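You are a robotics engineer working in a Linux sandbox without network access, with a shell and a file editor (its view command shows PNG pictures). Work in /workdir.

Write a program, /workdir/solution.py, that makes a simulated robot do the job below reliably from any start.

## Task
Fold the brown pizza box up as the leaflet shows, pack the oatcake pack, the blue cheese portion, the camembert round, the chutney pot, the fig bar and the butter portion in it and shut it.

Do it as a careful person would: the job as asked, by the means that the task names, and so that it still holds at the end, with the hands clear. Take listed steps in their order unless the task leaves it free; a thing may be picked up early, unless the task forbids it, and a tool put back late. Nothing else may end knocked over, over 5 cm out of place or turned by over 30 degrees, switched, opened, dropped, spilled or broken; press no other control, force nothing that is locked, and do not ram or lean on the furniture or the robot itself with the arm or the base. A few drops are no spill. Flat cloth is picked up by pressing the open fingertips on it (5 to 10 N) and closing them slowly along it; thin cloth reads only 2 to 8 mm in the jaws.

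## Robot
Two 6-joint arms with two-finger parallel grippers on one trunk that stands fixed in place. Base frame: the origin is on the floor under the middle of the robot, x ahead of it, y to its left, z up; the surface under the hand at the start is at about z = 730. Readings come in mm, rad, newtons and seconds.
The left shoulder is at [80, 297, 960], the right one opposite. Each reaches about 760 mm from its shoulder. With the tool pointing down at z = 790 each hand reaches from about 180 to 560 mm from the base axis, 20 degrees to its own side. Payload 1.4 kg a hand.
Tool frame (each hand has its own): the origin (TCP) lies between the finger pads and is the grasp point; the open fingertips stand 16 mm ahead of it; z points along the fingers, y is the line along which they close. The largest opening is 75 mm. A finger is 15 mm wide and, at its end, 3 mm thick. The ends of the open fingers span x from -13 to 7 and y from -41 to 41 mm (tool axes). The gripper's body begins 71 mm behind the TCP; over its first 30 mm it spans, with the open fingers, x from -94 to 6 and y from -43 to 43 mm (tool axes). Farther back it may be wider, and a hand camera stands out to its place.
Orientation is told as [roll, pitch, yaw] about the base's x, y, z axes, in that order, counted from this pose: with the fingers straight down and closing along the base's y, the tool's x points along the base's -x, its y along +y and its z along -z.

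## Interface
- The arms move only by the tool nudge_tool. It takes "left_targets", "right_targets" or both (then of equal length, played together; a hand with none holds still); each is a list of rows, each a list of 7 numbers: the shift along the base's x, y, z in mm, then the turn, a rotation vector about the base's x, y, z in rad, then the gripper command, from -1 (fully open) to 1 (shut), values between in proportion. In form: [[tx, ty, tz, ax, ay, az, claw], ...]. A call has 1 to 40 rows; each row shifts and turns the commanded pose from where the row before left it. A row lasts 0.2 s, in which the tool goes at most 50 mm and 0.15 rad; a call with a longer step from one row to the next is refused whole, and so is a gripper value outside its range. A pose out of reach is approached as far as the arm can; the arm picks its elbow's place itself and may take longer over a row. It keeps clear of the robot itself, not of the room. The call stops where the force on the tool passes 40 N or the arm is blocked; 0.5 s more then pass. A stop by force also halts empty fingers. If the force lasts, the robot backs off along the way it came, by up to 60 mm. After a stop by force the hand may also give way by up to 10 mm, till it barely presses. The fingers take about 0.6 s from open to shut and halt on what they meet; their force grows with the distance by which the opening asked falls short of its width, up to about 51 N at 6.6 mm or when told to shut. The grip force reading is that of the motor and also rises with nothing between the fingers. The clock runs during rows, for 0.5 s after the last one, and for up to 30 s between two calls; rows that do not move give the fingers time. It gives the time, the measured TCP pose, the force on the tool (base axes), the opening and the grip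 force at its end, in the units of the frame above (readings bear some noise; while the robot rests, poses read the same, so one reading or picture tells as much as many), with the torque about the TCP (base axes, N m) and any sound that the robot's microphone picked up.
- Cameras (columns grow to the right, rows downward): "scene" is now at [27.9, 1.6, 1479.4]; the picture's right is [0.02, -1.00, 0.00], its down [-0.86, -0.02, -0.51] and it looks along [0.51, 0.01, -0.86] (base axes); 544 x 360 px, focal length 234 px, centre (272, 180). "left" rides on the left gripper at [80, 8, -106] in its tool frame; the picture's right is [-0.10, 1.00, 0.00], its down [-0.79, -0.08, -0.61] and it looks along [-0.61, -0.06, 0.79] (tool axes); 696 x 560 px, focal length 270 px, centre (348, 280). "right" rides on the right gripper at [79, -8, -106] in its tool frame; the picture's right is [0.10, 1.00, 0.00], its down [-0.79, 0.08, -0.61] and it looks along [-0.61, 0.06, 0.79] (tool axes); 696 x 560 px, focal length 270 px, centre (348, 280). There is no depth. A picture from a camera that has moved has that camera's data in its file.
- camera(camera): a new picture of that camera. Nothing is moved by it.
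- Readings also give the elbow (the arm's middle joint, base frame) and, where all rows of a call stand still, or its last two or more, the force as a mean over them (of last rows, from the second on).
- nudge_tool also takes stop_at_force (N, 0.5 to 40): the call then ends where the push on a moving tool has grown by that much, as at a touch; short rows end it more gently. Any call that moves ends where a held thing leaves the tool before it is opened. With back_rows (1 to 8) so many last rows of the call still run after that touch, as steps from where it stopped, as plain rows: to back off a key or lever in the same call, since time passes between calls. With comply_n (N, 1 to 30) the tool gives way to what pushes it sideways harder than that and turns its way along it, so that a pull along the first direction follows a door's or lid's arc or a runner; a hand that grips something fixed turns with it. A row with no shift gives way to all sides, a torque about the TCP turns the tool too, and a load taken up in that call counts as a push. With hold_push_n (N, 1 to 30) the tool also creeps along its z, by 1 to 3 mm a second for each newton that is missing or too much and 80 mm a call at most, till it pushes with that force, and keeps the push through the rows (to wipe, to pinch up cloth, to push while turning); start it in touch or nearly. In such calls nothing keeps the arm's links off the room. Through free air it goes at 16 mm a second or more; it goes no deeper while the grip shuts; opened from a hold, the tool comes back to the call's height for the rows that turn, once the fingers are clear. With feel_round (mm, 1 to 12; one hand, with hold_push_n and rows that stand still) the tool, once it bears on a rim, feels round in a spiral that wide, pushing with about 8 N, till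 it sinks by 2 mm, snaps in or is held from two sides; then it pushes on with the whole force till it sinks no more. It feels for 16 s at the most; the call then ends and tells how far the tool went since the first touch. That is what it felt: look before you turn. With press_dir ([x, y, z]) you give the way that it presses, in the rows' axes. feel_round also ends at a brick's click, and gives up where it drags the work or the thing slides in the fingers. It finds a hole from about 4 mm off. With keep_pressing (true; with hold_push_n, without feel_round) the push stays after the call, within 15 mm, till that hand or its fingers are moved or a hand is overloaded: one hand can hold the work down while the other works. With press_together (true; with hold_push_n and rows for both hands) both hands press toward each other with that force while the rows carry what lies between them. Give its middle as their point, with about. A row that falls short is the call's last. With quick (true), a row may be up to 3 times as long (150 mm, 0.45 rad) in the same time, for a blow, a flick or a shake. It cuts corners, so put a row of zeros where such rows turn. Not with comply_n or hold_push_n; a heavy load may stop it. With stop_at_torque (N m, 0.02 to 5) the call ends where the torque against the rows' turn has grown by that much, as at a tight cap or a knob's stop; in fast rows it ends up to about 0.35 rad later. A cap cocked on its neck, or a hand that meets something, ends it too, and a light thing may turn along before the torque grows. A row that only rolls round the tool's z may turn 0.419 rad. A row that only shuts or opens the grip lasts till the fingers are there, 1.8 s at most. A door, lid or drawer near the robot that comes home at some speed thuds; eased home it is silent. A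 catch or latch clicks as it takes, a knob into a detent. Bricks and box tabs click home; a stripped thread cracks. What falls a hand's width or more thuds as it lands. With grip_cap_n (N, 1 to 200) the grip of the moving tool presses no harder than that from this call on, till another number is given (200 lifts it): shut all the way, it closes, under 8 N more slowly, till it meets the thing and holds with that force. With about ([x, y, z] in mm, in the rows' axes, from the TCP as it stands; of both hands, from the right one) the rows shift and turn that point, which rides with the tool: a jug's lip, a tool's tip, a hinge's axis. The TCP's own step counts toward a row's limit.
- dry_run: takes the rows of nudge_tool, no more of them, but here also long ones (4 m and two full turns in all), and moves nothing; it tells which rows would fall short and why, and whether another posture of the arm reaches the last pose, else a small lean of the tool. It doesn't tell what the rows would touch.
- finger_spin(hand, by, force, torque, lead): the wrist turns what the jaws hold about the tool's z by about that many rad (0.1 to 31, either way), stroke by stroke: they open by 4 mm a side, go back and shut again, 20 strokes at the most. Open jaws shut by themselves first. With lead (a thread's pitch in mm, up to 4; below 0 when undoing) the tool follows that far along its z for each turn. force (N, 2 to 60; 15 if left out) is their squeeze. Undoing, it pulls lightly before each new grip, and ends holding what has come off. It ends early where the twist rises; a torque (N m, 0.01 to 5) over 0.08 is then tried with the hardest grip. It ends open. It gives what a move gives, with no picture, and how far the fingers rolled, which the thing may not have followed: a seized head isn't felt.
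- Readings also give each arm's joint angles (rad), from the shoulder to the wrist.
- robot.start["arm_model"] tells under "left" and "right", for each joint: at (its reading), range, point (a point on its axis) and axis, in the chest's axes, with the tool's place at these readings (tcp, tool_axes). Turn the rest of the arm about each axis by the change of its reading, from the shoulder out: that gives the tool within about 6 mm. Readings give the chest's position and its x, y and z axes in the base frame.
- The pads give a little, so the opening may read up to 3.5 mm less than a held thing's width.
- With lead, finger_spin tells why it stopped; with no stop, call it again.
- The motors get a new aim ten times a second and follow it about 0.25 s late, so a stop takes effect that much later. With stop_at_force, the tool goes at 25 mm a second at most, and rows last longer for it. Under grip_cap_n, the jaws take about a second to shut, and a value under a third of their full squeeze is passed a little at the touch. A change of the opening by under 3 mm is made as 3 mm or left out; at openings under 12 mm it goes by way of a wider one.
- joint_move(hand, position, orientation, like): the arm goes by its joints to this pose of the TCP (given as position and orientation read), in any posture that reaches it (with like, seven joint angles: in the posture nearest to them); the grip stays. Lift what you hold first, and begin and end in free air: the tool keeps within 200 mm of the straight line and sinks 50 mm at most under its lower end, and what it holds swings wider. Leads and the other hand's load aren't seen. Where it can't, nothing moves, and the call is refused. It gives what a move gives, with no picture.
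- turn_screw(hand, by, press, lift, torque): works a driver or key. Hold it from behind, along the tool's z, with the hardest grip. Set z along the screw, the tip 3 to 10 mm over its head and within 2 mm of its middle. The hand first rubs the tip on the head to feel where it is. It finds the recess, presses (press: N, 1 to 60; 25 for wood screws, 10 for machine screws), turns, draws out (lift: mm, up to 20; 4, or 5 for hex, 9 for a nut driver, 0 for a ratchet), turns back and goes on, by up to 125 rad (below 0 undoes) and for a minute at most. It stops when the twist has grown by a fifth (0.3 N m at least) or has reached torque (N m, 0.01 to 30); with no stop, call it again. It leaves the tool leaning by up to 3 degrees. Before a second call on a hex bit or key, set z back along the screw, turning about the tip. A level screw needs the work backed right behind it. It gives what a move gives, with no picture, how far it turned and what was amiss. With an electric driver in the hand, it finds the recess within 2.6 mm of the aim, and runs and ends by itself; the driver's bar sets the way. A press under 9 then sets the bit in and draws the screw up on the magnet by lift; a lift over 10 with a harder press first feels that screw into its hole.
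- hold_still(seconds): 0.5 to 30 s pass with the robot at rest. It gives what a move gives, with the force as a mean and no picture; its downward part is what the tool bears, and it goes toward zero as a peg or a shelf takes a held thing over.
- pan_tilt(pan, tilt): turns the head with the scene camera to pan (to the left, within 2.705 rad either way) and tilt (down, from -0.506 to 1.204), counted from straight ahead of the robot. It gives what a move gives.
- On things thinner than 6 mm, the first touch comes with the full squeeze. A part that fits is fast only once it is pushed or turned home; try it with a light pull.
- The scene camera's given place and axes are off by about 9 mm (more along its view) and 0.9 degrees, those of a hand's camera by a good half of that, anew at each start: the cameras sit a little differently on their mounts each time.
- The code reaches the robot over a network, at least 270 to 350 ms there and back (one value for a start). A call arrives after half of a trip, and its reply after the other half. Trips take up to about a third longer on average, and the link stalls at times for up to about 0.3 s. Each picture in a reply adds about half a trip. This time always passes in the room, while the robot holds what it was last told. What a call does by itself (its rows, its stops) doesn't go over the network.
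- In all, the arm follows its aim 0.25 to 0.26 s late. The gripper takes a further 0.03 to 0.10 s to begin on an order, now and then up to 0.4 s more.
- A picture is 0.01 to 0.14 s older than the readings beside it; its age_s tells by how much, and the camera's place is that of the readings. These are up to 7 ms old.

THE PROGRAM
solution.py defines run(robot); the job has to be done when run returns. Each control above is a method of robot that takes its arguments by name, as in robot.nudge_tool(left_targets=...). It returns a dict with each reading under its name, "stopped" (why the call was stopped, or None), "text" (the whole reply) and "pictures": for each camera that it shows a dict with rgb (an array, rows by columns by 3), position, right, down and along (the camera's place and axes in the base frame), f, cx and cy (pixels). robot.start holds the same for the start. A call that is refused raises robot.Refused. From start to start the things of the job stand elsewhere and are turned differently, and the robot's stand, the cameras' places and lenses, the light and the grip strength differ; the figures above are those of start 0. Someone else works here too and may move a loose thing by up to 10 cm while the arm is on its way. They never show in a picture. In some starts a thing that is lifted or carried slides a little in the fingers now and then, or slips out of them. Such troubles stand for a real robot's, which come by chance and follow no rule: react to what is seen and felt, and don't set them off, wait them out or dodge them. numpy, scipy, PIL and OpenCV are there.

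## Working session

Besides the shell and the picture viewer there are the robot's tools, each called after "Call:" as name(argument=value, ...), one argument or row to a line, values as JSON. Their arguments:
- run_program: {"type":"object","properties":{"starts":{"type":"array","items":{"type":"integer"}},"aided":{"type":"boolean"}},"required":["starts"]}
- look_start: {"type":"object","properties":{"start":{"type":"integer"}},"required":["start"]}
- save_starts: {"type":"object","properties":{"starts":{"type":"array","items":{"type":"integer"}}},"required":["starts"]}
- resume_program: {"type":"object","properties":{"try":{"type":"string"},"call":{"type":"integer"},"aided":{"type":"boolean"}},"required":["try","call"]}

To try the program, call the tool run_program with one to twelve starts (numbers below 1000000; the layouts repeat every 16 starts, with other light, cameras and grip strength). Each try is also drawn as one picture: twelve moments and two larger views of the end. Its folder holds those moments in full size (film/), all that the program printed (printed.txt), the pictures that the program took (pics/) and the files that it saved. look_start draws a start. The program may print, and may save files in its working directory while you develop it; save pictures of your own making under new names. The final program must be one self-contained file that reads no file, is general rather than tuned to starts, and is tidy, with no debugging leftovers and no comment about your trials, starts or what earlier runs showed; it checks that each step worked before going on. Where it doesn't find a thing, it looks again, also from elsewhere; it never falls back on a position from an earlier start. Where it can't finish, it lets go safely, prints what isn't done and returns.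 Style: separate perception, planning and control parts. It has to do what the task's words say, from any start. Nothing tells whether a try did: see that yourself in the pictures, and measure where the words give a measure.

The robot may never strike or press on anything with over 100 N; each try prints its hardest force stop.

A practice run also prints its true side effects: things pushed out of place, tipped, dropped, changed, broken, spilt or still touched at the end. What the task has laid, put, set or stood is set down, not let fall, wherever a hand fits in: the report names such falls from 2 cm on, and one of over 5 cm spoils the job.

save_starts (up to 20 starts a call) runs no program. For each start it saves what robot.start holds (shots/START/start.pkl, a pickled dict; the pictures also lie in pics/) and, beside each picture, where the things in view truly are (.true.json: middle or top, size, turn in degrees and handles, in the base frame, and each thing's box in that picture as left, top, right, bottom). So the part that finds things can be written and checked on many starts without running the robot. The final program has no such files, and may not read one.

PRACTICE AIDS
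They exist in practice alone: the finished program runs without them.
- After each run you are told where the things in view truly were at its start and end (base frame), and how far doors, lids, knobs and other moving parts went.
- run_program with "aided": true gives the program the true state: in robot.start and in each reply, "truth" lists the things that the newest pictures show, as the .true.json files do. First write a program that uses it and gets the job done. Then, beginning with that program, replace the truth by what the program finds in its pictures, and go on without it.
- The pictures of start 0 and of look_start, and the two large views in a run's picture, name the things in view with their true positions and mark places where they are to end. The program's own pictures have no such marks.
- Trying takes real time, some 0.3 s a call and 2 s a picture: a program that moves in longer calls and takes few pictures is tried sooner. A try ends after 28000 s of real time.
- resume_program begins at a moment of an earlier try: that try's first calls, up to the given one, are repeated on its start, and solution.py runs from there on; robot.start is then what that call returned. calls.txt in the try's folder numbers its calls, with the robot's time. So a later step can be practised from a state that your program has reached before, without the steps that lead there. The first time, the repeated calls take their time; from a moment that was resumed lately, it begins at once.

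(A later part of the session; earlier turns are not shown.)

```bash
cd /workdir; ls src; wc -l src/*.py
```

```text
a_geom.py
b_see.py
c_food.py
d_ctl.py
e_plan.py
f_pack.py
   219 src/a_geom.py
   398 src/b_see.py
   125 src/c_food.py
   293 src/d_ctl.py
   898 src/e_plan.py
   215 src/f_pack.py
  2148 total
```

```bash
cd /workdir; cat src/e_plan.py
```

```text
# ====================================================================================== planning

class Frame:
    """The box's axes at a place (x, y, yaw)."""

    def __init__(self, place):
        self.place, self.R = np.array(place, float), turn(UP, place[2])
        self.origin, self.X, self.Y = np.array([place[0], place[1], TABLE]), self.R[:, 0], self.R[:, 1]

    def at(self, x, y, z):
        return self.origin + self.R @ (x, y, z)

    def local(self, points):
        return (points - self.origin) @ self.R

    def front_tool(self, roll, lean):
        """Jaws across the front wall; the fingers point to the front by `roll`, away from the robot by `lean`."""
        along = (self.Y * sin(roll) - UP * cos(roll)) * cos(lean) + self.X * sin(lean)
        return tool_axes(along, self.Y * cos(roll) + UP * sin(roll))

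    def on_lid(self, back, lid, x, along, height):
        """A point of the lid for these angles of back wall and lid, `height` off its inner face."""
        wall, top, normal = (np.array([0, -cos(a), sin(a)]) for a in (back, back + lid, back + lid + 90))
        return self.at(*(np.array([x, -99.2, CARD / 2]) + 49 * wall + along * top + height * normal))

    def on_flap(self, lid, flap, x, along):
        """A point of the flap for these angles of lid and flap, with the back wall up."""
        return self.on_lid(89, lid, x, PANELS['lid'].length + along * cos(flap), along * sin(flap))


class Crease:
    """The spot where a crease of the lying blank is worked, and the finger that stands inside it."""

    SPOTS = {'near side': (-94, 0, -1), 'far side': (94, 0, 1), 'inner': (-16, 151.5, -1), 'flap': (-25, -336.5, 1),
             'near wing': (-89.6, -257, -1), 'far wing': (89.6, -257, 1)}

    def __init__(self, name, place):
        frame, (x, y, self.finger) = Frame(place), self.SPOTS[name]
        self.name, self.length = name, PANELS[name].length
        self.point, self.out = frame.at(x, y, CARD), frame.R @ PANELS[name].out
        self.axis = cross(self.out, UP)

    def tool(self, roll, lean=0):
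        """Jaws across the crease, rolled the way that the panel folds."""
        return tool_axes(self.out * sin(roll) - UP * cos(roll), -self.finger * self.out) @ turn(EY, -lean)

    def astride(self, roll, height, aside=0):
        """Tool pose with the fingertips `height` up a panel that stands at 90 + roll degrees."""
        R = self.tool(roll)
        return self.point - UP * CARD / 2 - height * R[:, 2] - aside * self.finger * R[:, 1], R

    def place_for(self, x, yaw):
        """The box's place that has this spot at x, and at its present y."""
        return np.r_[(x, self.point[1]) - (turn(UP, yaw) @ [*self.SPOTS[self.name][:2], 0])[:2], yaw]


class Site:
    """Places for the box that suit the arms' reach and keep clear of the table's edge, the tray and the back."""

    def __init__(self, edge, back, tray):
        self.edge = edge
        self.near_crease = max(edge - 4, 314)
        far_x, near_x = np.clip(back - 150, edge + 55, 405), max(edge + 100, 400)
        self.walls = np.array([far_x, min(-220, tray - 232), 0])
        self.front = np.array([near_x, min(-130, tray - 232), 0])
        lid_y = min(-90, tray - 135)
        self.rolled = np.array([near_x, max(self.front[1], min(lid_y, -130)), 0])
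        skew = -8 if lid_y < -150 else 0
        self.near_wing = np.array([(max(edge + 8, 312) if edge > 265 else 326) + 89.6 - 4.4 * skew, lid_y, skew])
        self.far_wing = np.array([far_x, lid_y, skew])
        self.packing = np.array([max(edge + 95, 405), lid_y, 0])


def first(options, test):
    for option in options:
        if test(option):
            return option
    raise Interrupted('out of reach')


class Bench:
    """What all steps share: looking, going about, moving the box and trying again."""

    PARK = {'left': (np.array([300, 370, 930.0]), upright(0)), 'right': (np.array([270, -560, 930.0]), upright(-30))}

    def __init__(self, robot):
        self.body = Body(robot)
        self.left, self.right = self.body.hands
        self.belief = Belief({hand.name: hand.nominal for hand in self.body.hands})
        self.foods, self.site, self.doubts, self.located, self.carried = foods(), None, {}, False, None
        for hand in self.body.hands:
            if hand.name in robot.start['pictures']:
                self.belief.check_mount(self.body.shoot(hand, robot.start['pictures'][hand.name]))
        self.calibrate()

    @property
    def frame(self):
        return Frame(self.belief.place)

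    def calibrate(self):
        for hand in self.body.hands:
            hand.calibrate(*self.belief.true_arm(hand.name))

    def persist(self, step, tries):
        """Repeat a step till it reports that it is done; after a mishap, free the hands first."""
        mishap = False
        for _ in range(tries):
            try:
                if mishap:
                    self.free_hands()
                mishap = False
                if step():
                    return True
            except (Interrupted, ValueError):
                mishap = True
        return False

    def free_hands(self):
        for hand in self.body.hands:
            hand.cancel()
        for hand in self.body.hands:
            if hand.aim.squeeze or hand.tip()[0][2] < TABLE + 150:
                self.body.withdraw(hand)
        self.belief.loosen(10, 3)
        self.park(self.left)

    def travel(self, hand, point, R, width=None, finger=0):
        if hand.adrift and not hand.rows and hand.tip()[0][2] > TABLE + HOVER - 20:
            self.body.regain(hand)
        turns, shifts = panel_poses(self.belief.place, self.belief.angles)
        box = np.einsum('nij,nj->ni', turns[EDGE_PANEL], EDGE_POINT) + shifts[EDGE_PANEL]
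        box = box[(box[:, 2] > TABLE + 30) & self.located]
        hand.travel(point, R, width, finger, np.r_[np.c_[box, np.full(len(box), 2)], self.body.other(hand).spheres()])

    def hover(self, hand, point, heading):
        for veer in (0, -25, 25, -50, 50, -75):
            with suppress(Interrupted):
                return self.travel(hand, point, hand.leaned(point, upright(heading + veer)), None if hand.aim.squeeze else 60)
        raise Interrupted('out of reach')

    def front_pose(self, hand, points, roll, least=6):
        """Jaws across the front wall, leaning no more than it takes to reach all the points."""
        frame = self.frame
        return frame.front_tool(roll, first(range(least, 70, 2), lambda a: all(hand.reaches(p, frame.front_tool(roll, a - 2)) for p in points)))

    def park(self, hand):
        if norm(hand.aimed_tip()[0] - self.PARK[hand.name][0]) > 30:
            self.travel(hand, *self.PARK[hand.name])
            self.body.play()

    def stand_clear(self):
        self.free_hands()
        self.park(self.right)
        return True

    def expect(self, name, angle, low=None, high=None):
        """Note what a crease should be at now; with a range, it is sought there at the next inspection."""
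        self.belief.set_angle(name, angle, 3)
        self.doubts.pop(name, None)
        if low is not None:
            self.doubts[name] = (low, high)

    def look(self, hand, measure=()):
        """Update the belief from where the hand is, and seek the named creases. Gives the shot, or None."""
        unknown = {name: span for name, span in self.doubts.items() if name in measure}
        others = {name: span for name, span in self.doubts.items() if name not in measure}
        for _ in range(2):
            shot = self.body.shoot(hand)
            self.belief.check_mount(shot)
            if self.belief.track(shot, unknown, others):
                self.doubts = others
                self.calibrate()
                return shot
        return None

    def inspect(self, hand, spot, heading, measure=()):
        """Look at the box with the fingertips at a spot of its frame; search for it if it isn't there."""
        for _ in range(2):
            point = self.frame.at(*spot)
            self.hover(hand, np.maximum(point, (250, -999, 0)), self.belief.place[2] + heading)
            shot = self.look(hand, measure)
            if shot:
                return shot
            self.search()
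        raise Interrupted('box not recognised')

    def confirm(self, hand):
        """Look from where the hand is, before it acts."""
        if not self.look(hand):
            self.free_hands()
            self.search()
            raise Interrupted('box not where expected')

    def search(self):
        """Find the box from high up, wherever it lies on the table."""
        self.park(self.left)
        for x, y, heading in ((380, -270, 0), (370, -170, 10), (340, -380, 15)):
            self.hover(self.right, np.array([x, y, 985.0]), heading)
            shot = self.body.shoot(self.right)
            if self.belief.find(shot, np.arange(280, 640, 8.0), np.arange(-420, 40, 8.0), np.arange(-45, 40, 3.0), self.doubts):
                self.located = True
                self.calibrate()
                return shot
        raise Interrupted('box not found')

    def food_shot(self, hand):
        shot = self.body.shoot(hand)
        camera, tool, _ = self.belief.camera(shot)
        shot.mask_robot(camera, tool)
        return shot, camera

    def scout(self, wanted):
        """Look for foods over the tray's side of the table, from one place after another; gives those that were found."""
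        best = dict.fromkeys(wanted, (None, 0.4))
        for x, y, heading in ((370, 130, -20), (420, 210, -10), (330, 20, -20), (300, 200, 10), (420, 60, -60)):
            unsure = [food for food in wanted if best[food][1] < 0.52]
            if unsure:
                self.hover(self.left, np.array([x, y, 930.0]), heading)
                shot, camera = self.food_shot(self.left)
                for food in unsure:
                    best[food] = max(best[food], food.seek(shot, camera, spots_around((460, 130), 250)), key=lambda fit: fit[1])
        for food in wanted:
            food.place = best[food][0]
        return [food for food in wanted if food.place is not None]

    def survey(self):
        """Find box, foods and table edge; the views from all sides also calibrate the arms."""
        shots = [self.search(), self.inspect(self.right, (-20, -150, 115), 70)]
        self.hover(self.left, np.array([370, 130, 945.0]), -20)
        shots += [self.inspect(self.right, (-30, -90, 95), -30), self.look(self.left) or self.food_shot(self.left)[0]]
        places = np.array([food.place[:2] for food in self.scout(self.foods)], 'f4')
        if len(places) < 4:
            return False
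        centre, size, angle = cv2.minAreaRect(places)
        tray = cv2.boxPoints((centre, np.add(size, 100), angle))[:, 1].min()
        turns, shifts = panel_poses(self.belief.place, self.belief.angles)
        blank = EDGE_POINT @ turns[0].T + shifts[0]
        edge = table_edge([(shot, self.belief.camera(shot)[0]) for shot in shots])
        self.site = Site(edge, blank[:, 0].max(), max(tray, blank[:, 1].max()))
        self.park(self.left)
        return True

    def drag(self, shift):
        """Slide the flat blank under a fingertip."""
        hand, start = self.right, self.frame.at(-35, -55, CARD)
        end = start + 1.1 * shift
        facing = upright(hand.bearing(start))
        R, last = hand.leaned(start + 3 * UP, hand.leaned(start + HOVER * UP, facing)), hand.leaned(end, facing)
        self.travel(hand, start + HOVER * UP, R, 12)
        hand.go(start + 6 * UP, speed=90)
        hand.go(start, force=-9 * UP)
        hand.go(start + 4 * unit(shift), force=3.5 * unit(shift) - 9 * UP)
        hand.go(end, last, force=3.5 * unit(shift) - 9 * UP, speed=50)
        hand.rest(1)
        hand.go()
        hand.go(end + HOVER * UP, hand.leaned(end + HOVER * UP, last))
        self.body.play()
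        self.belief.place[:2] += shift[:2]
        self.belief.loosen(6 + 0.15 * norm(shift), 3)

    def grip_side(self, name, y, roll, lean=0):
        """Take a standing side wall by its faces."""
        hand, crease = self.right, Crease(name, self.belief.place)
        point = crease.point + y * self.frame.Y + 20 * UP
        lean = first(range(lean, -20, -3), lambda a: all(hand.reaches(point + z * UP, crease.tool(roll, a), 0, 50) for z in (0, 52)))
        self.travel(hand, point + 52 * UP + 3 * crease.out, crease.tool(roll, lean), 50)
        hand.go(point + 3 * crease.out, speed=80)
        hand.go(point, width=3, squeeze=SHUT)
        hand.rest(4)
        self.body.play(cap=200)
        if not hand.holds(1, 10):
            raise Interrupted('missed the side wall')
        self.expect(name, 89)

    def shift(self, hands, end, start=None):
        """Carry the held box over the table to another place."""
        start = self.frame if start is None else Frame(start)
        way = end - start.place
        count = int(norm(way * [1, 1, 5]) / 20) + 1
        for hand in hands:
            (point, R), force = hand.aimed_tip(hand.aim.finger), hand.aim.force
            for share in np.arange(1, count + 1) / count:
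                frame = Frame(start.place + way * share)
                hand.go(frame.at(*start.local(point)), frame.R @ start.R.T @ R, force=force, speed=200)
            hand.rest(1)
        self.belief.place[:] = end
        self.belief.loosen(4, 1 + 0.15 * abs(way[2]))

    def let_go(self, hand, width=40):
        hand.go()
        hand.go(width=width)
        hand.rest(1)
        point, R = hand.aimed_tip(hand.aim.finger)
        point = np.r_[point[:2], max(TABLE + HOVER + 4, point[2] + 20)]
        hand.go(point, hand.leaned(point, R))
        self.body.play(cap=200)

    def leeway(self, place, slack):
        """Twice the slack for a place to which the box has been carried already."""
        return np.multiply(slack, 2 if np.array_equal(place, self.carried) else 1)

    def astray(self, place, slack=(18, 30, 7)):
        return (abs(self.belief.place - place) > self.leeway(place, slack)).any()

    def carry(self, place):
        """Move the box by its near side wall."""
        self.grip_side('near side', 20, -1)
        self.shift([self.right], place)
        self.let_go(self.right)
        self.carried = place
        self.expect('near side', 84)


class Folder:
    """Folds the blank as the leaflet shows."""

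    PINCHES = [(17, 6, 0.3), (21, 6, 0.1), (14, 4, 0.3)]    # squeeze, inward pull and share of the push, try by try

    # The inner fingertip's marks for the front strip: y, z, roll, width, and push along y and z. The front wall is
    # raised by its own face. Then the fingertip presses close beside the narrow rim, so that the rim folds over the
    # ears before the inner wall comes down.
    UNDER_STRIP = [(217, 40, -42, 0, 0, 0), (213, 7, -42, 0, 0, 0), (170, 8, -44, 0, -1.5, 0)]
    FRONT_UP = [(143, 22, -50, 0, -2.5, 3), (126, 36, -54, 0, -4, 2), (102, 40, -55, 0, -5, -1.5)]
    OVER_RIM = [(100, 58, -55, 24, -5, 1.5), (92, 68, -55, 42, -5, 0.5), (80, 72, -55, 50, -5.5, -1), (72, 66, -56, 52, -5, -2.5)]
< truncated lines 327-585 >
...body.heard = ''
        bench.expect('front', 45, 0, 100)
        self.sweep(self.UNDER_STRIP, self.FRONT_UP)
        if bench.astray(site.rolled, (99, 50, 99)):
            self.right.go(force=5 * bench.frame.Y - 3 * UP)
            self.body.play()
            bench.shift([self.right, hand], site.rolled)
            self.press_side()
            bench.look(self.right)
        self.sweep(self.OVER_RIM, self.RIM_DOWN)
        latched = self.seat_tabs()
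        bench.let_go(hand, 36 if latched else 75)
        bench.park(hand)
        if latched:
            for name, angle in (('front', 90), ('rim', 86), ('inner', 94), ('near side', 89), ('far side', 89)):
                bench.expect(name, angle)
            self.right.go(moment=-0.25 * bench.frame.Y)
            bench.shift([self.right], site.near_wing)
        bench.let_go(self.right)
        return latched

    def press_side(self):
        frame = self.bench.frame
        self.right.go(force=2.5 * frame.Y - 14 * UP, moment=0.15 * frame.Y)

    def sweep(self, *paths):
        """Lead the inner left fingertip through the marks of these paths."""
        hand, frame = self.left, self.bench.frame
        for marks in paths:
            lean = first(range(6, 50, 2), lambda a: all(hand.reaches(frame.at(-5, y, z), frame.front_tool(roll, a - 2), -1, width + 15)
                                                        for y, z, roll, width, *_ in marks))
            for y, z, roll, width, along, up in marks:
                hand.go(frame.at(-5, y, z), frame.front_tool(roll, lean), width, finger=-1, force=along * frame.Y + up * UP, speed=60)
                hand.rest(1)
                if y < 200:
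                    self.body.play()

    def seat_tabs(self):
        """Squeeze the double wall flat at its foot, then ease the grip and stroke it down till both tabs have clicked."""
        hand, frame = self.left, self.bench.frame
        for stroke, (roll, cap, push) in enumerate(self.STROKES):
            R = self.bench.front_pose(hand, [frame.at(-5, 96, z) for z in (4, 32)], roll)
            try:
                if stroke:
                    hand.go(force=-2 * UP)
                    hand.go(width=36)
                    hand.rest(1)
                    hand.go(frame.at(-5, 96, 30), R, finger=0, speed=40)
                    hand.rest(1)
                hand.go(frame.at(-5, 76, 16), R, 40, finger=-1, speed=40)
                hand.rest(1)
                self.body.play(cap=200)
                hand.go(frame.at(-5, 96, 12), width=8, squeeze=SHUT, finger=0, force=-frame.Y - UP, speed=40)
                hand.rest(6)
                self.body.play()
                hand.rest(2)
                hand.go(frame.at(-5, 96, 6), force=-frame.Y - push * UP, speed=40)
                hand.rest(4)
                self.body.play(cap=cap)
            except Interrupted:
                hand.cancel()
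                self.press_side()
                self.body.play(cap=200)
            if self.body.heard.count('click') >= 2:
                return True
        return 'click' in self.body.heard

    def flap(self):
        site = self.bench.site
        if self.stands('flap', 62):
            return True
        if self.bench.astray(site.near_wing, (35, 60, 15)):
            return self.bench.carry(site.near_wing)
        self.work_on('flap', 40, None, site.near_wing)

    def near_wing(self):
        name, site = 'near wing', self.bench.site
        if self.stands(name, 84):
            return True
        crease = Crease(name, self.belief.place)
        miss = abs(crease.point[0] - Crease(name, site.near_wing).point[0])
        if miss > self.bench.leeway(site.near_wing, 14) or not self.right.reaches(crease.point + HOVER * UP, crease.tool(-4), crease.finger, 75):
            return self.bench.carry(site.near_wing)
        self.work_on(name, 61, crease.place_for(np.clip(site.edge - 55, 220, 258), -10 if site.edge > 310 else -3), site.far_wing)

    def far_wing(self):
        site = self.bench.site
        if self.stands('far wing', 84):
            return True
        if self.bench.astray(site.far_wing, (22, 60, 12)):
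            return self.bench.carry(site.far_wing)
        self.work_on('far wing', 60, None, site.packing)

    def hold_front(self):
        """Clamp the front wall with the left hand, keep the box off the tray, and press it on the table."""
        hand, bench = self.left, self.bench
        for arrived in (False, True):
            frame = bench.frame
            point = frame.at(-5, 95, 26)
            bench.travel(hand, point + 52 * UP, bench.front_pose(hand, (point, point + 55 * UP), -2), 45)
            if not arrived:
                bench.confirm(hand)
        hand.go(point, speed=80)
        hand.go(width=9, squeeze=SHUT)
        hand.rest(3)
        self.body.play(cap=200)
        if not hand.holds(5, 16):
            raise Interrupted('missed the front wall')
        excess = self.belief.place[1] - bench.site.packing[1]
        if excess > 12:
            hand.go(point - excess * frame.Y, force=-2 * frame.Y, speed=50)
            hand.rest(2)
            self.body.play()
        felt = frame.local(hand.tip()[0])[1] - 95.7
        self.belief.place[:2] += felt * frame.Y[:2]
        self.belief.loosen(3, 1)
        hand.go(point + felt * frame.Y, force=-10 * UP)
        self.body.play()

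    def back_wall(self):
        """Swing the lid up by its near wing, which folds the back wall; it then stands half open."""
        bench, hand = self.bench, self.right
        if 'back' in bench.doubts:
            bench.inspect(hand, (-150, -120, 150), 0, ['back'])
            if self.belief.angle('back') + self.belief.angle('lid') > 20:
                return True
        bench.inspect(hand, (0, -200, HOVER + 10), 90)
        if bench.astray(bench.site.packing, (25, 30, 9)):
            return bench.carry(bench.site.packing)
        self.hold_front()
        frame, start = bench.frame, self.belief.angle('back')

        def pose(angle, rise=0):
            """The wing pivots between the pads; late in the swing the hand rolls along, to keep clear of the flap."""
            pivot = frame.on_lid(0.95 * angle, 0.05 * angle, -91, 142, 31) + rise * UP
            tools = (turn(frame.X, roll) @ upright(frame.place[2] + 90) for roll in np.arange(min(10 - 0.15 * angle, 66 - angle), -30, -3))
            R = first(tools, lambda R: hand.reaches(pivot + 10 * R[:, 2], R))
            return pivot + 10 * R[:, 2], R

        bench.travel(hand, *pose(start, 55), 40)
        hand.go(*pose(start), speed=70)
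        hand.go(width=3, squeeze=20)
        hand.rest(4)
        self.body.play(cap=16)
        if not hand.holds(1, 10):
            raise Interrupted('missed the wing')
        bench.expect('back', 30, 0, 70)
        self.belief.set_angle('lid', 0, 3)
        for angle in np.linspace(start, 82, 15)[1:]:
            hand.go(*pose(angle))
        self.body.wait(12)
        for angle in np.linspace(82, 40, 9)[1:]:
            hand.go(*pose(angle))
        hand.go(width=26)
        hand.rest(2)
        hand.go(hand.aimed_tip()[0] + 60 * (frame.Y * sin(40) + UP * cos(40)))
        self.body.play(cap=200)
        bench.let_go(self.left)
        self.belief.loosen(5, 1.5)

    def push_lid(self, back, lid, along, forward, down):
        """Lead the right fingertip to a point of the lid's outside, for these angles of back wall and lid."""
        frame = self.bench.frame
        point = frame.on_lid(back, lid, -5, along, -4)
        R = self.bench.front_pose(self.right, [point], 62 - 0.48 * lid, 20)
        self.right.go(point, R, force=forward * frame.Y - down * UP, speed=80 if lid < 20 else 45)

    def stand_lid_up(self):
        """With the box clamped, push the lid from behind till it leans forward a little."""
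        bench, left, right = self.bench, self.left, self.right
        self.hold_front()
        frame, back, lid = bench.frame, self.belief.angle('back'), self.belief.angle('lid')
        _, y, z = frame.local(frame.on_lid(back, lid, 0, 188, 0))
        start = frame.at(-5, min(y - 40, -300), np.clip(z - 30, 50, 110))
        bench.travel(right, start, bench.front_pose(right, [start], 62, 20), 0)
        bench.expect('back', 55, 0, 95)
        for angle in np.linspace(back + lid + 8, 90, 5):
            self.push_lid(angle, 0, 140, 0.5, 0)
        self.body.play()
        left.go(force=-10 * UP, moment=0.3 * frame.X)
        self.push_lid(90, 10, 138, 1, 0.5)
        self.push_lid(90, 20, 132, 0.5, 1.5)
        right.rest(2)
        self.body.play()
        left.go()
        left.go(width=30)
        left.rest(2)
        left.go(frame.at(-5, 96, 58), speed=80)
        left.go(frame.at(-5, 100, 80), bench.front_pose(left, [frame.at(-5, 100, 80)], -18))

    def back_stop(self):
        """Set the left fingertips against the front wall, so that the box doesn't slide."""
        hand, frame = self.left, self.bench.frame
        R = self.bench.front_pose(hand, [frame.at(0, y, z) for y in (75, 135) for z in (38, 110)], -60)
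        if hand.aimed_tip()[0][2] > TABLE + 100:
            self.bench.travel(hand, frame.at(0, 135, 85), R, 0)
        hand.go(frame.at(0, 135, 75), R, 0)
        hand.go(frame.at(0, 128, 38), speed=80)
        hand.go(frame.at(0, 103, 38), force=-frame.Y - 0.5 * UP, speed=40)
        hand.rest(2)
        self.body.play()

    def lower_lid(self, marks):
        """Press the lid down till the wings are in; the left hand then leaves the front wall, where it has felt the box's place."""
        frame = self.bench.frame
        self.back_stop()
        self.belief.loosen(6, 2)
        self.bench.expect('back', 45, 0, 95)
        for back, lid, *push in marks:
            self.push_lid(back, lid, *push)
            self.right.rest(2)
            self.body.play()
            if lid > 55 and (self.right.tip()[0] - self.right.aimed_tip()[0])[2] > 12:
                raise Interrupted('a wing is caught')
            self.belief.set_angle('lid', max(0.665 * (lid - 15), self.belief.angle('lid')), 8)    # as it would spring back
        self.belief.place[:2] += np.clip(frame.local(self.left.tip()[0])[1] - 103, -3, 15) * frame.Y[:2]
        self.left.go(self.bench.frame.at(0, 130, 42))
        self.left.go(self.bench.frame.at(0, 135, 90))
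        self.left.rest(2)

    def lid_angle(self):
        """How far the half-shut lid is down: roughly by the right fingertip, finely by the flap's lower edge."""
        frame, shot = self.bench.frame, self.body.shoot(self.left)
        _, y, z = frame.local(self.right.tip()[0])
        felt = 93.5 - deg(np.arctan2(z - 50.5, y + 99.2))
        angles = np.arange(min(felt, 70) - 10, 77, 0.25)
        lines = np.array([[frame.on_flap(lid, self.FLAP, x, PANELS['flap'].length) for x in range(-68, -20, 3)] for lid in angles])
        index, strength = lower_edge(shot, self.belief.camera(shot)[0], lines)
        return angles[index] if strength > 0.2 else min(felt, 76)

    def tuck_flap(self, lid, steeper):
        """Press the flap inward with the left fingertips and lead it down behind the front wall; tells whether it went in."""
        left, right, frame = self.left, self.right, self.bench.frame
        spot = frame.on_flap(lid, self.FLAP, 0, 28)
        left.go(spot + 25 * frame.Y, speed=60)
        left.rest(1)
        self.body.settle(left)
        left.go(spot, speed=40)
        left.rest(2)
        self.body.play()
        self.belief.set_angle('lid', 47, 8)
        offset = right.aimed_tip()[0] - frame.on_lid(90, lid, -5, 66, -4)
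        for start, end in zip(self.TUCKING, self.TUCKING[1:]):
            for share, flap, inward, down, forward, press, _ in np.linspace(start, end, end[-1] + 1)[1:]:
                angle = lid + share * (80.5 - lid)
                right.go(frame.on_lid(90, angle, -5, 66, -4) + offset, force=forward * frame.Y - press * UP)
                left.go(frame.on_flap(angle, flap, 0, 28), force=-inward * frame.Y - (down + steeper) * UP)
        self.push_lid(90, 86, 58, 4, 11)
        left.rest(2)
        left.go(force=-3 * frame.Y)
        right.rest(4)
        self.body.play()
        tucked = frame.local(right.tip()[0])[2] < 65
        left.go(frame.at(0, 125, 64 if tucked else 98), speed=50)
        if not tucked:
            self.push_lid(*self.RIGHTING[-1])
        self.body.play()
        return tucked

    def tuck_in(self):
        """Push the lid over from behind, lower its wings into the box and tuck the flap in."""
        bench, right, marks = self.bench, self.right, self.LOWERING
        if self.belief.angle('lid') > 30:
            bench.inspect(self.left, (0, 120, 110), -60)
            start, marks = bench.frame.on_lid(45, 45, -5, 50, -25), self.RIGHTING
            bench.travel(right, start, bench.front_pose(right, [start], 45, 20), 0)
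        else:
            self.stand_lid_up()
        for steeper in (0, 0.8, 1.6):
            self.lower_lid(marks)
            lid, marks = self.lid_angle(), self.RIGHTING[-1:]
            if lid < 60:
                self.push_lid(90, 68, 66, 0, 4.3)
                right.rest(3)
                lid = self.lid_angle()
            if self.tuck_flap(lid, steeper):
                return True
        raise Interrupted('the flap stays outside')

    def is_shut(self):
        """Look at the box from the front: no food may show, and no more than a slit under the lid."""
        bench, hand = self.bench, self.left
        view = bench.frame.at(0, 160, 130)
        hand.go(view, bench.front_pose(hand, [view], -45), 60)
        self.body.wait(5)
        for name in ('back', 'near back ear', 'far back ear'):
            bench.expect(name, 89, 80, 95)
        self.belief.set_angle('lid', 91, 2)
        self.belief.loosen(5, 2)
        shot = bench.look(hand) or bench.food_shot(hand)[0]
        frame, camera = bench.frame, self.belief.camera(shot)[0]
        self.tucked = not shows_food(shot, camera, np.array([frame.at(*spot, 21) for spot in spots_around((0, 5), 88, 4)]))
        slit = np.array([[frame.at(x, 90, z) for x in range(-82, -20, 3)] for z in range(92, 50, -1)])
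        return self.tucked and shadow_band(shot, camera, slit) <= 12

    def shut(self):
        """Tuck the lid in, and hold it pressed home till its creases have set."""
        bench, right = self.bench, self.right
        bench.park(right)
        if self.tucked:
            start = bench.frame.at(-5, -45, 95)
            bench.travel(right, start, bench.front_pose(right, [start], 19, 20), 0)
            self.push_lid(90, 84, 58, 0, 2)
        else:
            self.tucked = self.tuck_in()
        self.push_lid(90, 90, 58, 3, 17)
        self.body.wait(30)
        right.go()
        right.go(right.aimed_tip()[0] + 90 * UP - 50 * bench.frame.Y, speed=70)
        shut = self.is_shut()
        if not self.tucked:
            self.belief.set_angle('back', 50, 8)
            self.belief.set_angle('lid', 47, 8)
        return shut
```

```bash
cd /workdir; sed -n 325,590p src/e_plan.py
```

```text
    FRONT_UP = [(143, 22, -50, 0, -2.5, 3), (126, 36, -54, 0, -4, 2), (102, 40, -55, 0, -5, -1.5)]
    OVER_RIM = [(100, 58, -55, 24, -5, 1.5), (92, 68, -55, 42, -5, 0.5), (80, 72, -55, 50, -5.5, -1), (72, 66, -56, 52, -5, -2.5)]
    RIM_DOWN = [(91, 62, -65, 22, -4, -3), (89, 58, -62, 22, -4, -8), (87, 54, -56, 33, -7, -11), (84, 48, -48, 32, -7, -14),
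                (81, 38, -30, 26, -4, -15), (78, 22, -4, 23, -2, -7)]
    STROKES = [(2, 12, 19), (2, 10, 18), (4, 14, 22), (0, 8, 16), (4, 10, 18), (2, 15, 23)]    # roll, grip and push for the tabs

    # The right fingertip's marks on the lid: angles of back wall and lid, distance from the crease, push forward and down.
    LOWERING = [(90, 36, 122, 1, 2), (90, 48, 105, 1, 2.5), (90, 58, 85, 0, 3), (90, 65, 66, -0.5, 3.8)]
    RIGHTING = [(62, 50, 48, 2, 1), (76, 54, 50, 3, 2), (90, 57, 54, 3, 3.2), (90, 62, 66, 0, 3.2)]

    # The flap's way in: how far the lid has gone from where it was found to its last angle, the flap's angle, the left push
    # inward and down, the right push forward and down, and the number of steps to this mark.
    FLAP = 78    # the angle to which it springs back
    TUCKING = [(0, FLAP, 0, 0, -0.5, 3.8, 0), (0, 88, 2.2, 1, 0.7, 3.5, 3), (0, 106, 6, 1.5, 4, 4.1, 4), (1, 106, 6, 1, 4, 4.5, 10)]

    def __init__(self, bench):
        self.bench, self.body, self.belief = bench, bench.body, bench.belief
        self.left, self.right = bench.left, bench.right
        self.overfolds, self.lifts, self.just_lifted = dict.fromkeys(NAMES, 0), dict.fromkeys(NAMES, 0), None
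        self.tucked = False

    def measure(self, name):
        """The angle of a crease of the lying blank, seen from where its panel isn't edge on."""
        x, y, _ = Crease.SPOTS[name]
        outside = 20 if 'far' in name else 100 if 'near' not in name else 70 if self.belief.angle(name) < 60 else -60
        spot = np.array([x, y, HOVER + 6]) + outside * PANELS[name].out
        self.bench.inspect(self.right, spot, 0 if name in ('inner', 'flap') else 90, [name])
        return self.belief.angle(name)

    def land(self, crease, inset, roll, push, load, width):
        """Press the inner finger on the card beside a crease, the outer one beyond the panel's edge."""
        hand, point = self.right, crease.point - inset * crease.out
        self.bench.travel(hand, point + (HOVER - 5) * UP, crease.tool(roll), width, crease.finger)
        hand.go(point + 20 * UP, speed=80)
        hand.rest(1)
        self.body.settle(hand, cap=200)
        hand.go(point + 2 * UP, speed=35)
        hand.rest(1)
        hand.go(point, force=-push * UP, load=load * crease.finger)
        self.body.play()
        self.belief.loosen(9, 2.5)

    def leave(self, crease, roll, width):
        hand = self.right
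        point = hand.aimed_tip(crease.finger)[0]
        hand.go(point, crease.tool(roll), hand.width, 2, force=-6 * UP)
        hand.go(width=width, force=-6 * UP)
        hand.go(point + 5 * UP)
        hand.go(point + HOVER * UP, crease.tool(0))
        self.body.play(cap=200)

    def lift(self, crease, inset=18, top=24):
        """Pinch a flat panel's edge against the finger that pins the card, and roll it off the table."""
        hand, (cap, pull, load) = self.right, self.PINCHES[self.lifts[crease.name] % len(self.PINCHES)]
        self.lifts[crease.name] += 1
        self.bench.expect(crease.name, 12, 0, 40)
        self.land(crease, inset, -4, 21, load - 0.1, min(crease.length + inset + 10, 75))
        hand.go(width=crease.length + inset - 2, squeeze=8, force=-21 * UP - pull * crease.out, load=load * crease.finger)
        hand.rest(2)
        self.body.play(cap=cap)
        hand.go(R=crease.tool(8), width=hand.width, squeeze=25, force=-21 * UP - pull * crease.out, swing=0.14)
        hand.go(R=crease.tool(top), force=-19 * UP - 2 * crease.out, swing=0.25)
        self.body.play()
        self.leave(crease, top - 12, 75)

    def roll_up(self, crease, angle, top=52, inset=8):
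        """Hold a lifted panel between its edge and its crease, and roll it further."""
        hand, out = self.right, crease.out
        top = first(range(top, 20, -2), lambda roll: hand.reaches(crease.point, crease.tool(roll + 1), crease.finger, 45))
        width = inset + crease.length * cos(angle + 3) + 1.5 * sin(angle)
        self.bench.expect(crease.name, 28, 0, 48)
        self.land(crease, inset, -3, 19, 0.6 if angle < 15 else 1, min(width + 18, 75))
        hand.go(crease.point - (inset - 3) * out, width=width, squeeze=10, force=-19 * UP - 2 * out)
        hand.rest(3)
        self.body.play(cap=11)
        hand.go(R=crease.tool(0.4 * top), width=hand.width, squeeze=25, force=-18 * UP - out, moment=0.25 * crease.axis, swing=0.3)
        self.body.play(cap=14)
        hand.go(R=crease.tool(top), width=hand.width, squeeze=25, force=-15 * UP, moment=0.4 * crease.axis, swing=0.25)
        self.body.play(cap=17)
        self.leave(crease, top - 22, 68)

    def bend_over(self, crease, angle, top, work, end):
        """Take a half-raised panel by its faces and, with the box at `work`, bend it so far over that it
        springs back to upright. The box is left at `end`."""
        hand, name, length = self.right, crease.name, crease.length
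        roll = first(np.arange(max(-14, angle - 92), 12, 2), lambda r: all(hand.reaches(*crease.astride(r, h, 20)) for h in (10, 70)))
        gap = 90 + roll - angle
        inner, outer = -8 if angle < 60 else -18, max(length * sin(gap), 0) + 18
        low = max(outer * np.tan(rad(-roll)) + 1, 4)
        height = np.clip(length * (1 - cos(gap)) + low - 3, 10, length - 20)
        if angle > 60:
            low = height = length - 26
        point, R = crease.astride(roll, low, (inner + outer) / 2)
        self.bench.travel(hand, point + 64 * UP, R, outer - inner)
        hand.go(point + 40 * UP, speed=70)
        hand.rest(1)
        self.body.settle(hand, cap=200)
        self.bench.expect(name, angle, 0, 100)
        self.belief.loosen(8, 2)
        hand.go(point, speed=45)
        hand.go(force=-2 * UP)
        hand.go(*crease.astride(roll, height), 3, SHUT, force=-5 * UP, moment=0.4 * crease.axis, speed=70)
        hand.rest(5)
        self.body.play()
        if not hand.holds(1.2, 12):
            return self.bench.let_go(hand, 70)
        for r in (max(roll, 4), 13, 22):
            hand.go(*crease.astride(r, height), force=-2 * UP, moment=0.4 * crease.axis)
        if work is not None:
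            self.bench.shift([hand], work)
            crease = Crease(name, work)
        enough, top = min(top - 10, 40), first(range(top, 20, -1), lambda r: hand.reaches(*crease.astride(r + 1, height)))
        for r in np.linspace(22, top, 7)[1:]:
            hand.go(*crease.astride(r, height), force=-6 * UP, moment=0.7 * crease.axis)
        self.body.wait(10)
        self.overfolds[name] += hand.holds(1.2, 12) and hand.tip()[1][:, 2] @ crease.out > sin(enough)
        for r in np.linspace(top, 15, 7)[1:]:
            hand.go(*crease.astride(r, height), force=-UP * r / top * 3)
        self.bench.shift([hand], end)
        hand.go(*Crease(name, end).astride(4, height))
        self.bench.let_go(hand)
        self.bench.expect(name, 85, 55, 100)

    def work_on(self, name, top, work, end):
        """One pass on a flat panel, by how far it has got; True once it stands."""
        crease, angle = Crease(name, self.belief.place), self.belief.angle(name)
        lifted, self.just_lifted = self.just_lifted == name, None
        if lifted:
            self.roll_up(crease, np.clip(angle, 8, 16))
        elif angle < 17:
            self.lift(crease)
            self.just_lifted = name
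        elif angle < 23:
            self.roll_up(crease, angle)
        else:
            self.bend_over(crease, angle, top, work, end)

    def stands(self, name, good=70):
        """Whether a panel has been bent over and stays up; one that isn't good yet gets another go."""
        angle, overfolds = self.measure(name), self.overfolds[name]
        return overfolds > 2 or overfolds > 0 and angle > (good if overfolds == 1 else min(good, 70))

    def near_side(self):
        name, site = 'near side', self.bench.site
        if self.stands(name):
            return True
        crease = Crease(name, self.belief.place)
        miss = site.near_crease + 10 - crease.point[0]
        if self.belief.angle(name) < 50 and not -22 < miss < 12:
            return self.bench.drag(np.array([miss, -8, 0]))
        work = np.array([max(site.edge + 40, 360), site.walls[1], 0])
        self.work_on(name, 56, work, site.walls)

    def far_side(self):
        if self.stands('far side'):
            return True
        if self.bench.astray(self.bench.site.walls, (22, 45, 12)):
            return self.bench.carry(self.bench.site.walls)
        self.work_on('far side', 58, None, self.bench.site.walls)

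    def pin(self, spot, bearings):
        """Press the blank down with a left fingertip, the hand slanting out of the right one's way."""
        hand, point = self.left, self.bench.frame.at(*spot, CARD)
        ways = [turn(UP, bearing) @ self.bench.frame.X for bearing in bearings]
        R = first((tool_axes(out * sin(slant) - UP * cos(slant), -out) for out in ways for slant in range(48, 70, 3)),
                  lambda R: all(hand.reaches(point + p, R, 1, 26) for p in (10 * R[:, 2], HOVER * UP)))
        self.bench.travel(hand, point + HOVER * UP, R, 26, 1)
        hand.go(point + 3 * UP, speed=90)
        hand.rest(1)
        hand.go(point, force=-8 * UP)
        self.body.play(slack=25)

    def turn_ear(self, name):
        """Take an ear from above and turn it in about its crease, far past square."""
        hand, frame = self.right, self.bench.frame
        sx, sy = np.sign(PANELS[name].outline.mean(0)[:2])
        found = self.belief.angle(name)

        def pose(lean, angle, rise=0):
            axis = UP * cos(lean) + sx * frame.X * sin(lean)
            ear = turn(axis, sx * sy * angle) @ (sy * frame.Y)
            return frame.at(94 * sx, 95.5 * sy, CARD / 2) + 22 * axis + 42 * ear + rise * UP, tool_axes(-axis, cross(sx * ear, axis))

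        lean = first(np.arange(4 if sx < 0 else 0, -12, -2), lambda a: all(hand.reaches(*pose(a, *p)) for p in ((40, 0), (85, 50))))
        start = first(found + np.arange(0, 20, 2), lambda a: all(hand.reaches(*pose(lean, a, z)) for z in (0, 50)))
        top = first(range(150, 110, -3), lambda a: hand.reaches(*pose(lean, a)))
        self.bench.travel(hand, *pose(lean, start, 50), 45 + 1.5 * (start - found))
        hand.go(*pose(lean, start), speed=80)
        hand.go(width=3, squeeze=10)
        hand.rest(3)
        self.body.play(cap=18)
        self.bench.expect(name, found, -15, 100)
        self.belief.loosen(3, 1)
        if not hand.holds(1, 10):
            return self.bench.let_go(hand, 45)
        for angle in np.arange(top, start, -7.5)[::-1]:
            hand.go(*pose(lean, angle), moment=-0.15 * sx * sy * pose(lean, 0)[1][:, 2], swing=0.7)
        self.body.wait(12 if sy > 0 else 2)
        for angle in np.arange(top, 84, -7.5)[1:]:
            hand.go(*pose(lean, angle), swing=0.7)
        hand.rest(1)
        self.body.play()
        held = hand.holds(1, 10)
        self.bench.let_go(hand, 28)
        self.bench.expect(name, *((86, 60, 100) if held else (found, -15, 100)))

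    def ears(self, side, spot, bearings):
        """Turn both ears of a side in, with the blank pinned at a spot."""
        bench, names = self.bench, (side + ' front ear', side + ' back ear')
        bench.inspect(self.right, (0, -60, HOVER + 20), 90, names[:1])
        if names[1] in bench.doubts:
            bench.inspect(self.right, (0, -30, HOVER + 20), -80, names)
        open_ears = [name for name in names if self.belief.angle(name) < 66]
        if not open_ears:
            return True
        if bench.astray(bench.site.walls):
            return bench.carry(bench.site.walls)
        bench.hover(self.right, bench.frame.at(0, -70, HOVER + 20), 90)
        self.pin(spot, bearings)
        for name in open_ears:
            bench.confirm(self.right)
            self.turn_ear(name)
        self.left.go()
        self.left.go(self.left.aimed_tip(1)[0] + HOVER * UP)
        bench.park(self.left)

    def near_ears(self):
        return self.ears('near', (70, 185), (-100, -90))

    def far_ears(self):
        site = self.bench.site
        return self.ears('far', (max(site.edge + 30 - site.walls[0], -60), 142), (-44, -52, -60, -68))

    def front_edge(self):
        """Raise the end of the front strip, so that a finger gets under it."""
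        angle = self.measure('inner') + self.belief.angle('rim')
        crease = Crease('inner', self.belief.place)
        if angle > 14:
            return True
        self.belief.set_angle('rim', 3, 3)
        if angle < 7:
            self.lift(crease, 14, 36)
        else:
            self.roll_up(crease, angle, 42, 9)

    def front_wall(self):
        """While the right hand holds the near side upright, roll the front strip over the ears and seat its tabs."""
        bench, hand, site = self.bench, self.left, self.bench.site
        bench.inspect(self.right, (-30, -20, HOVER + 10), 90)
        bench.grip_side('far side', -10, 6)
        bench.let_go(self.right, 30)
        self.belief.loosen(3, 1)
        bench.inspect(self.right, (-30, -20, HOVER + 10), 90)
        bench.grip_side('near side', -45, 0, 22)
        bench.shift([self.right], site.front)
        self.press_side()
        bench.travel(hand, bench.frame.at(-5, 225, HOVER), bench.frame.front_tool(-42, 8), 0, -1)
        bench.confirm(self.right)
        if 'front' not in bench.doubts:
            bench.confirm(hand)
        self.body.heard = ''
        bench.expect('front', 45, 0, 100)
        self.sweep(self.UNDER_STRIP, self.FRONT_UP)
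        if bench.astray(site.rolled, (99, 50, 99)):
            self.right.go(force=5 * bench.frame.Y - 3 * UP)
            self.body.play()
```

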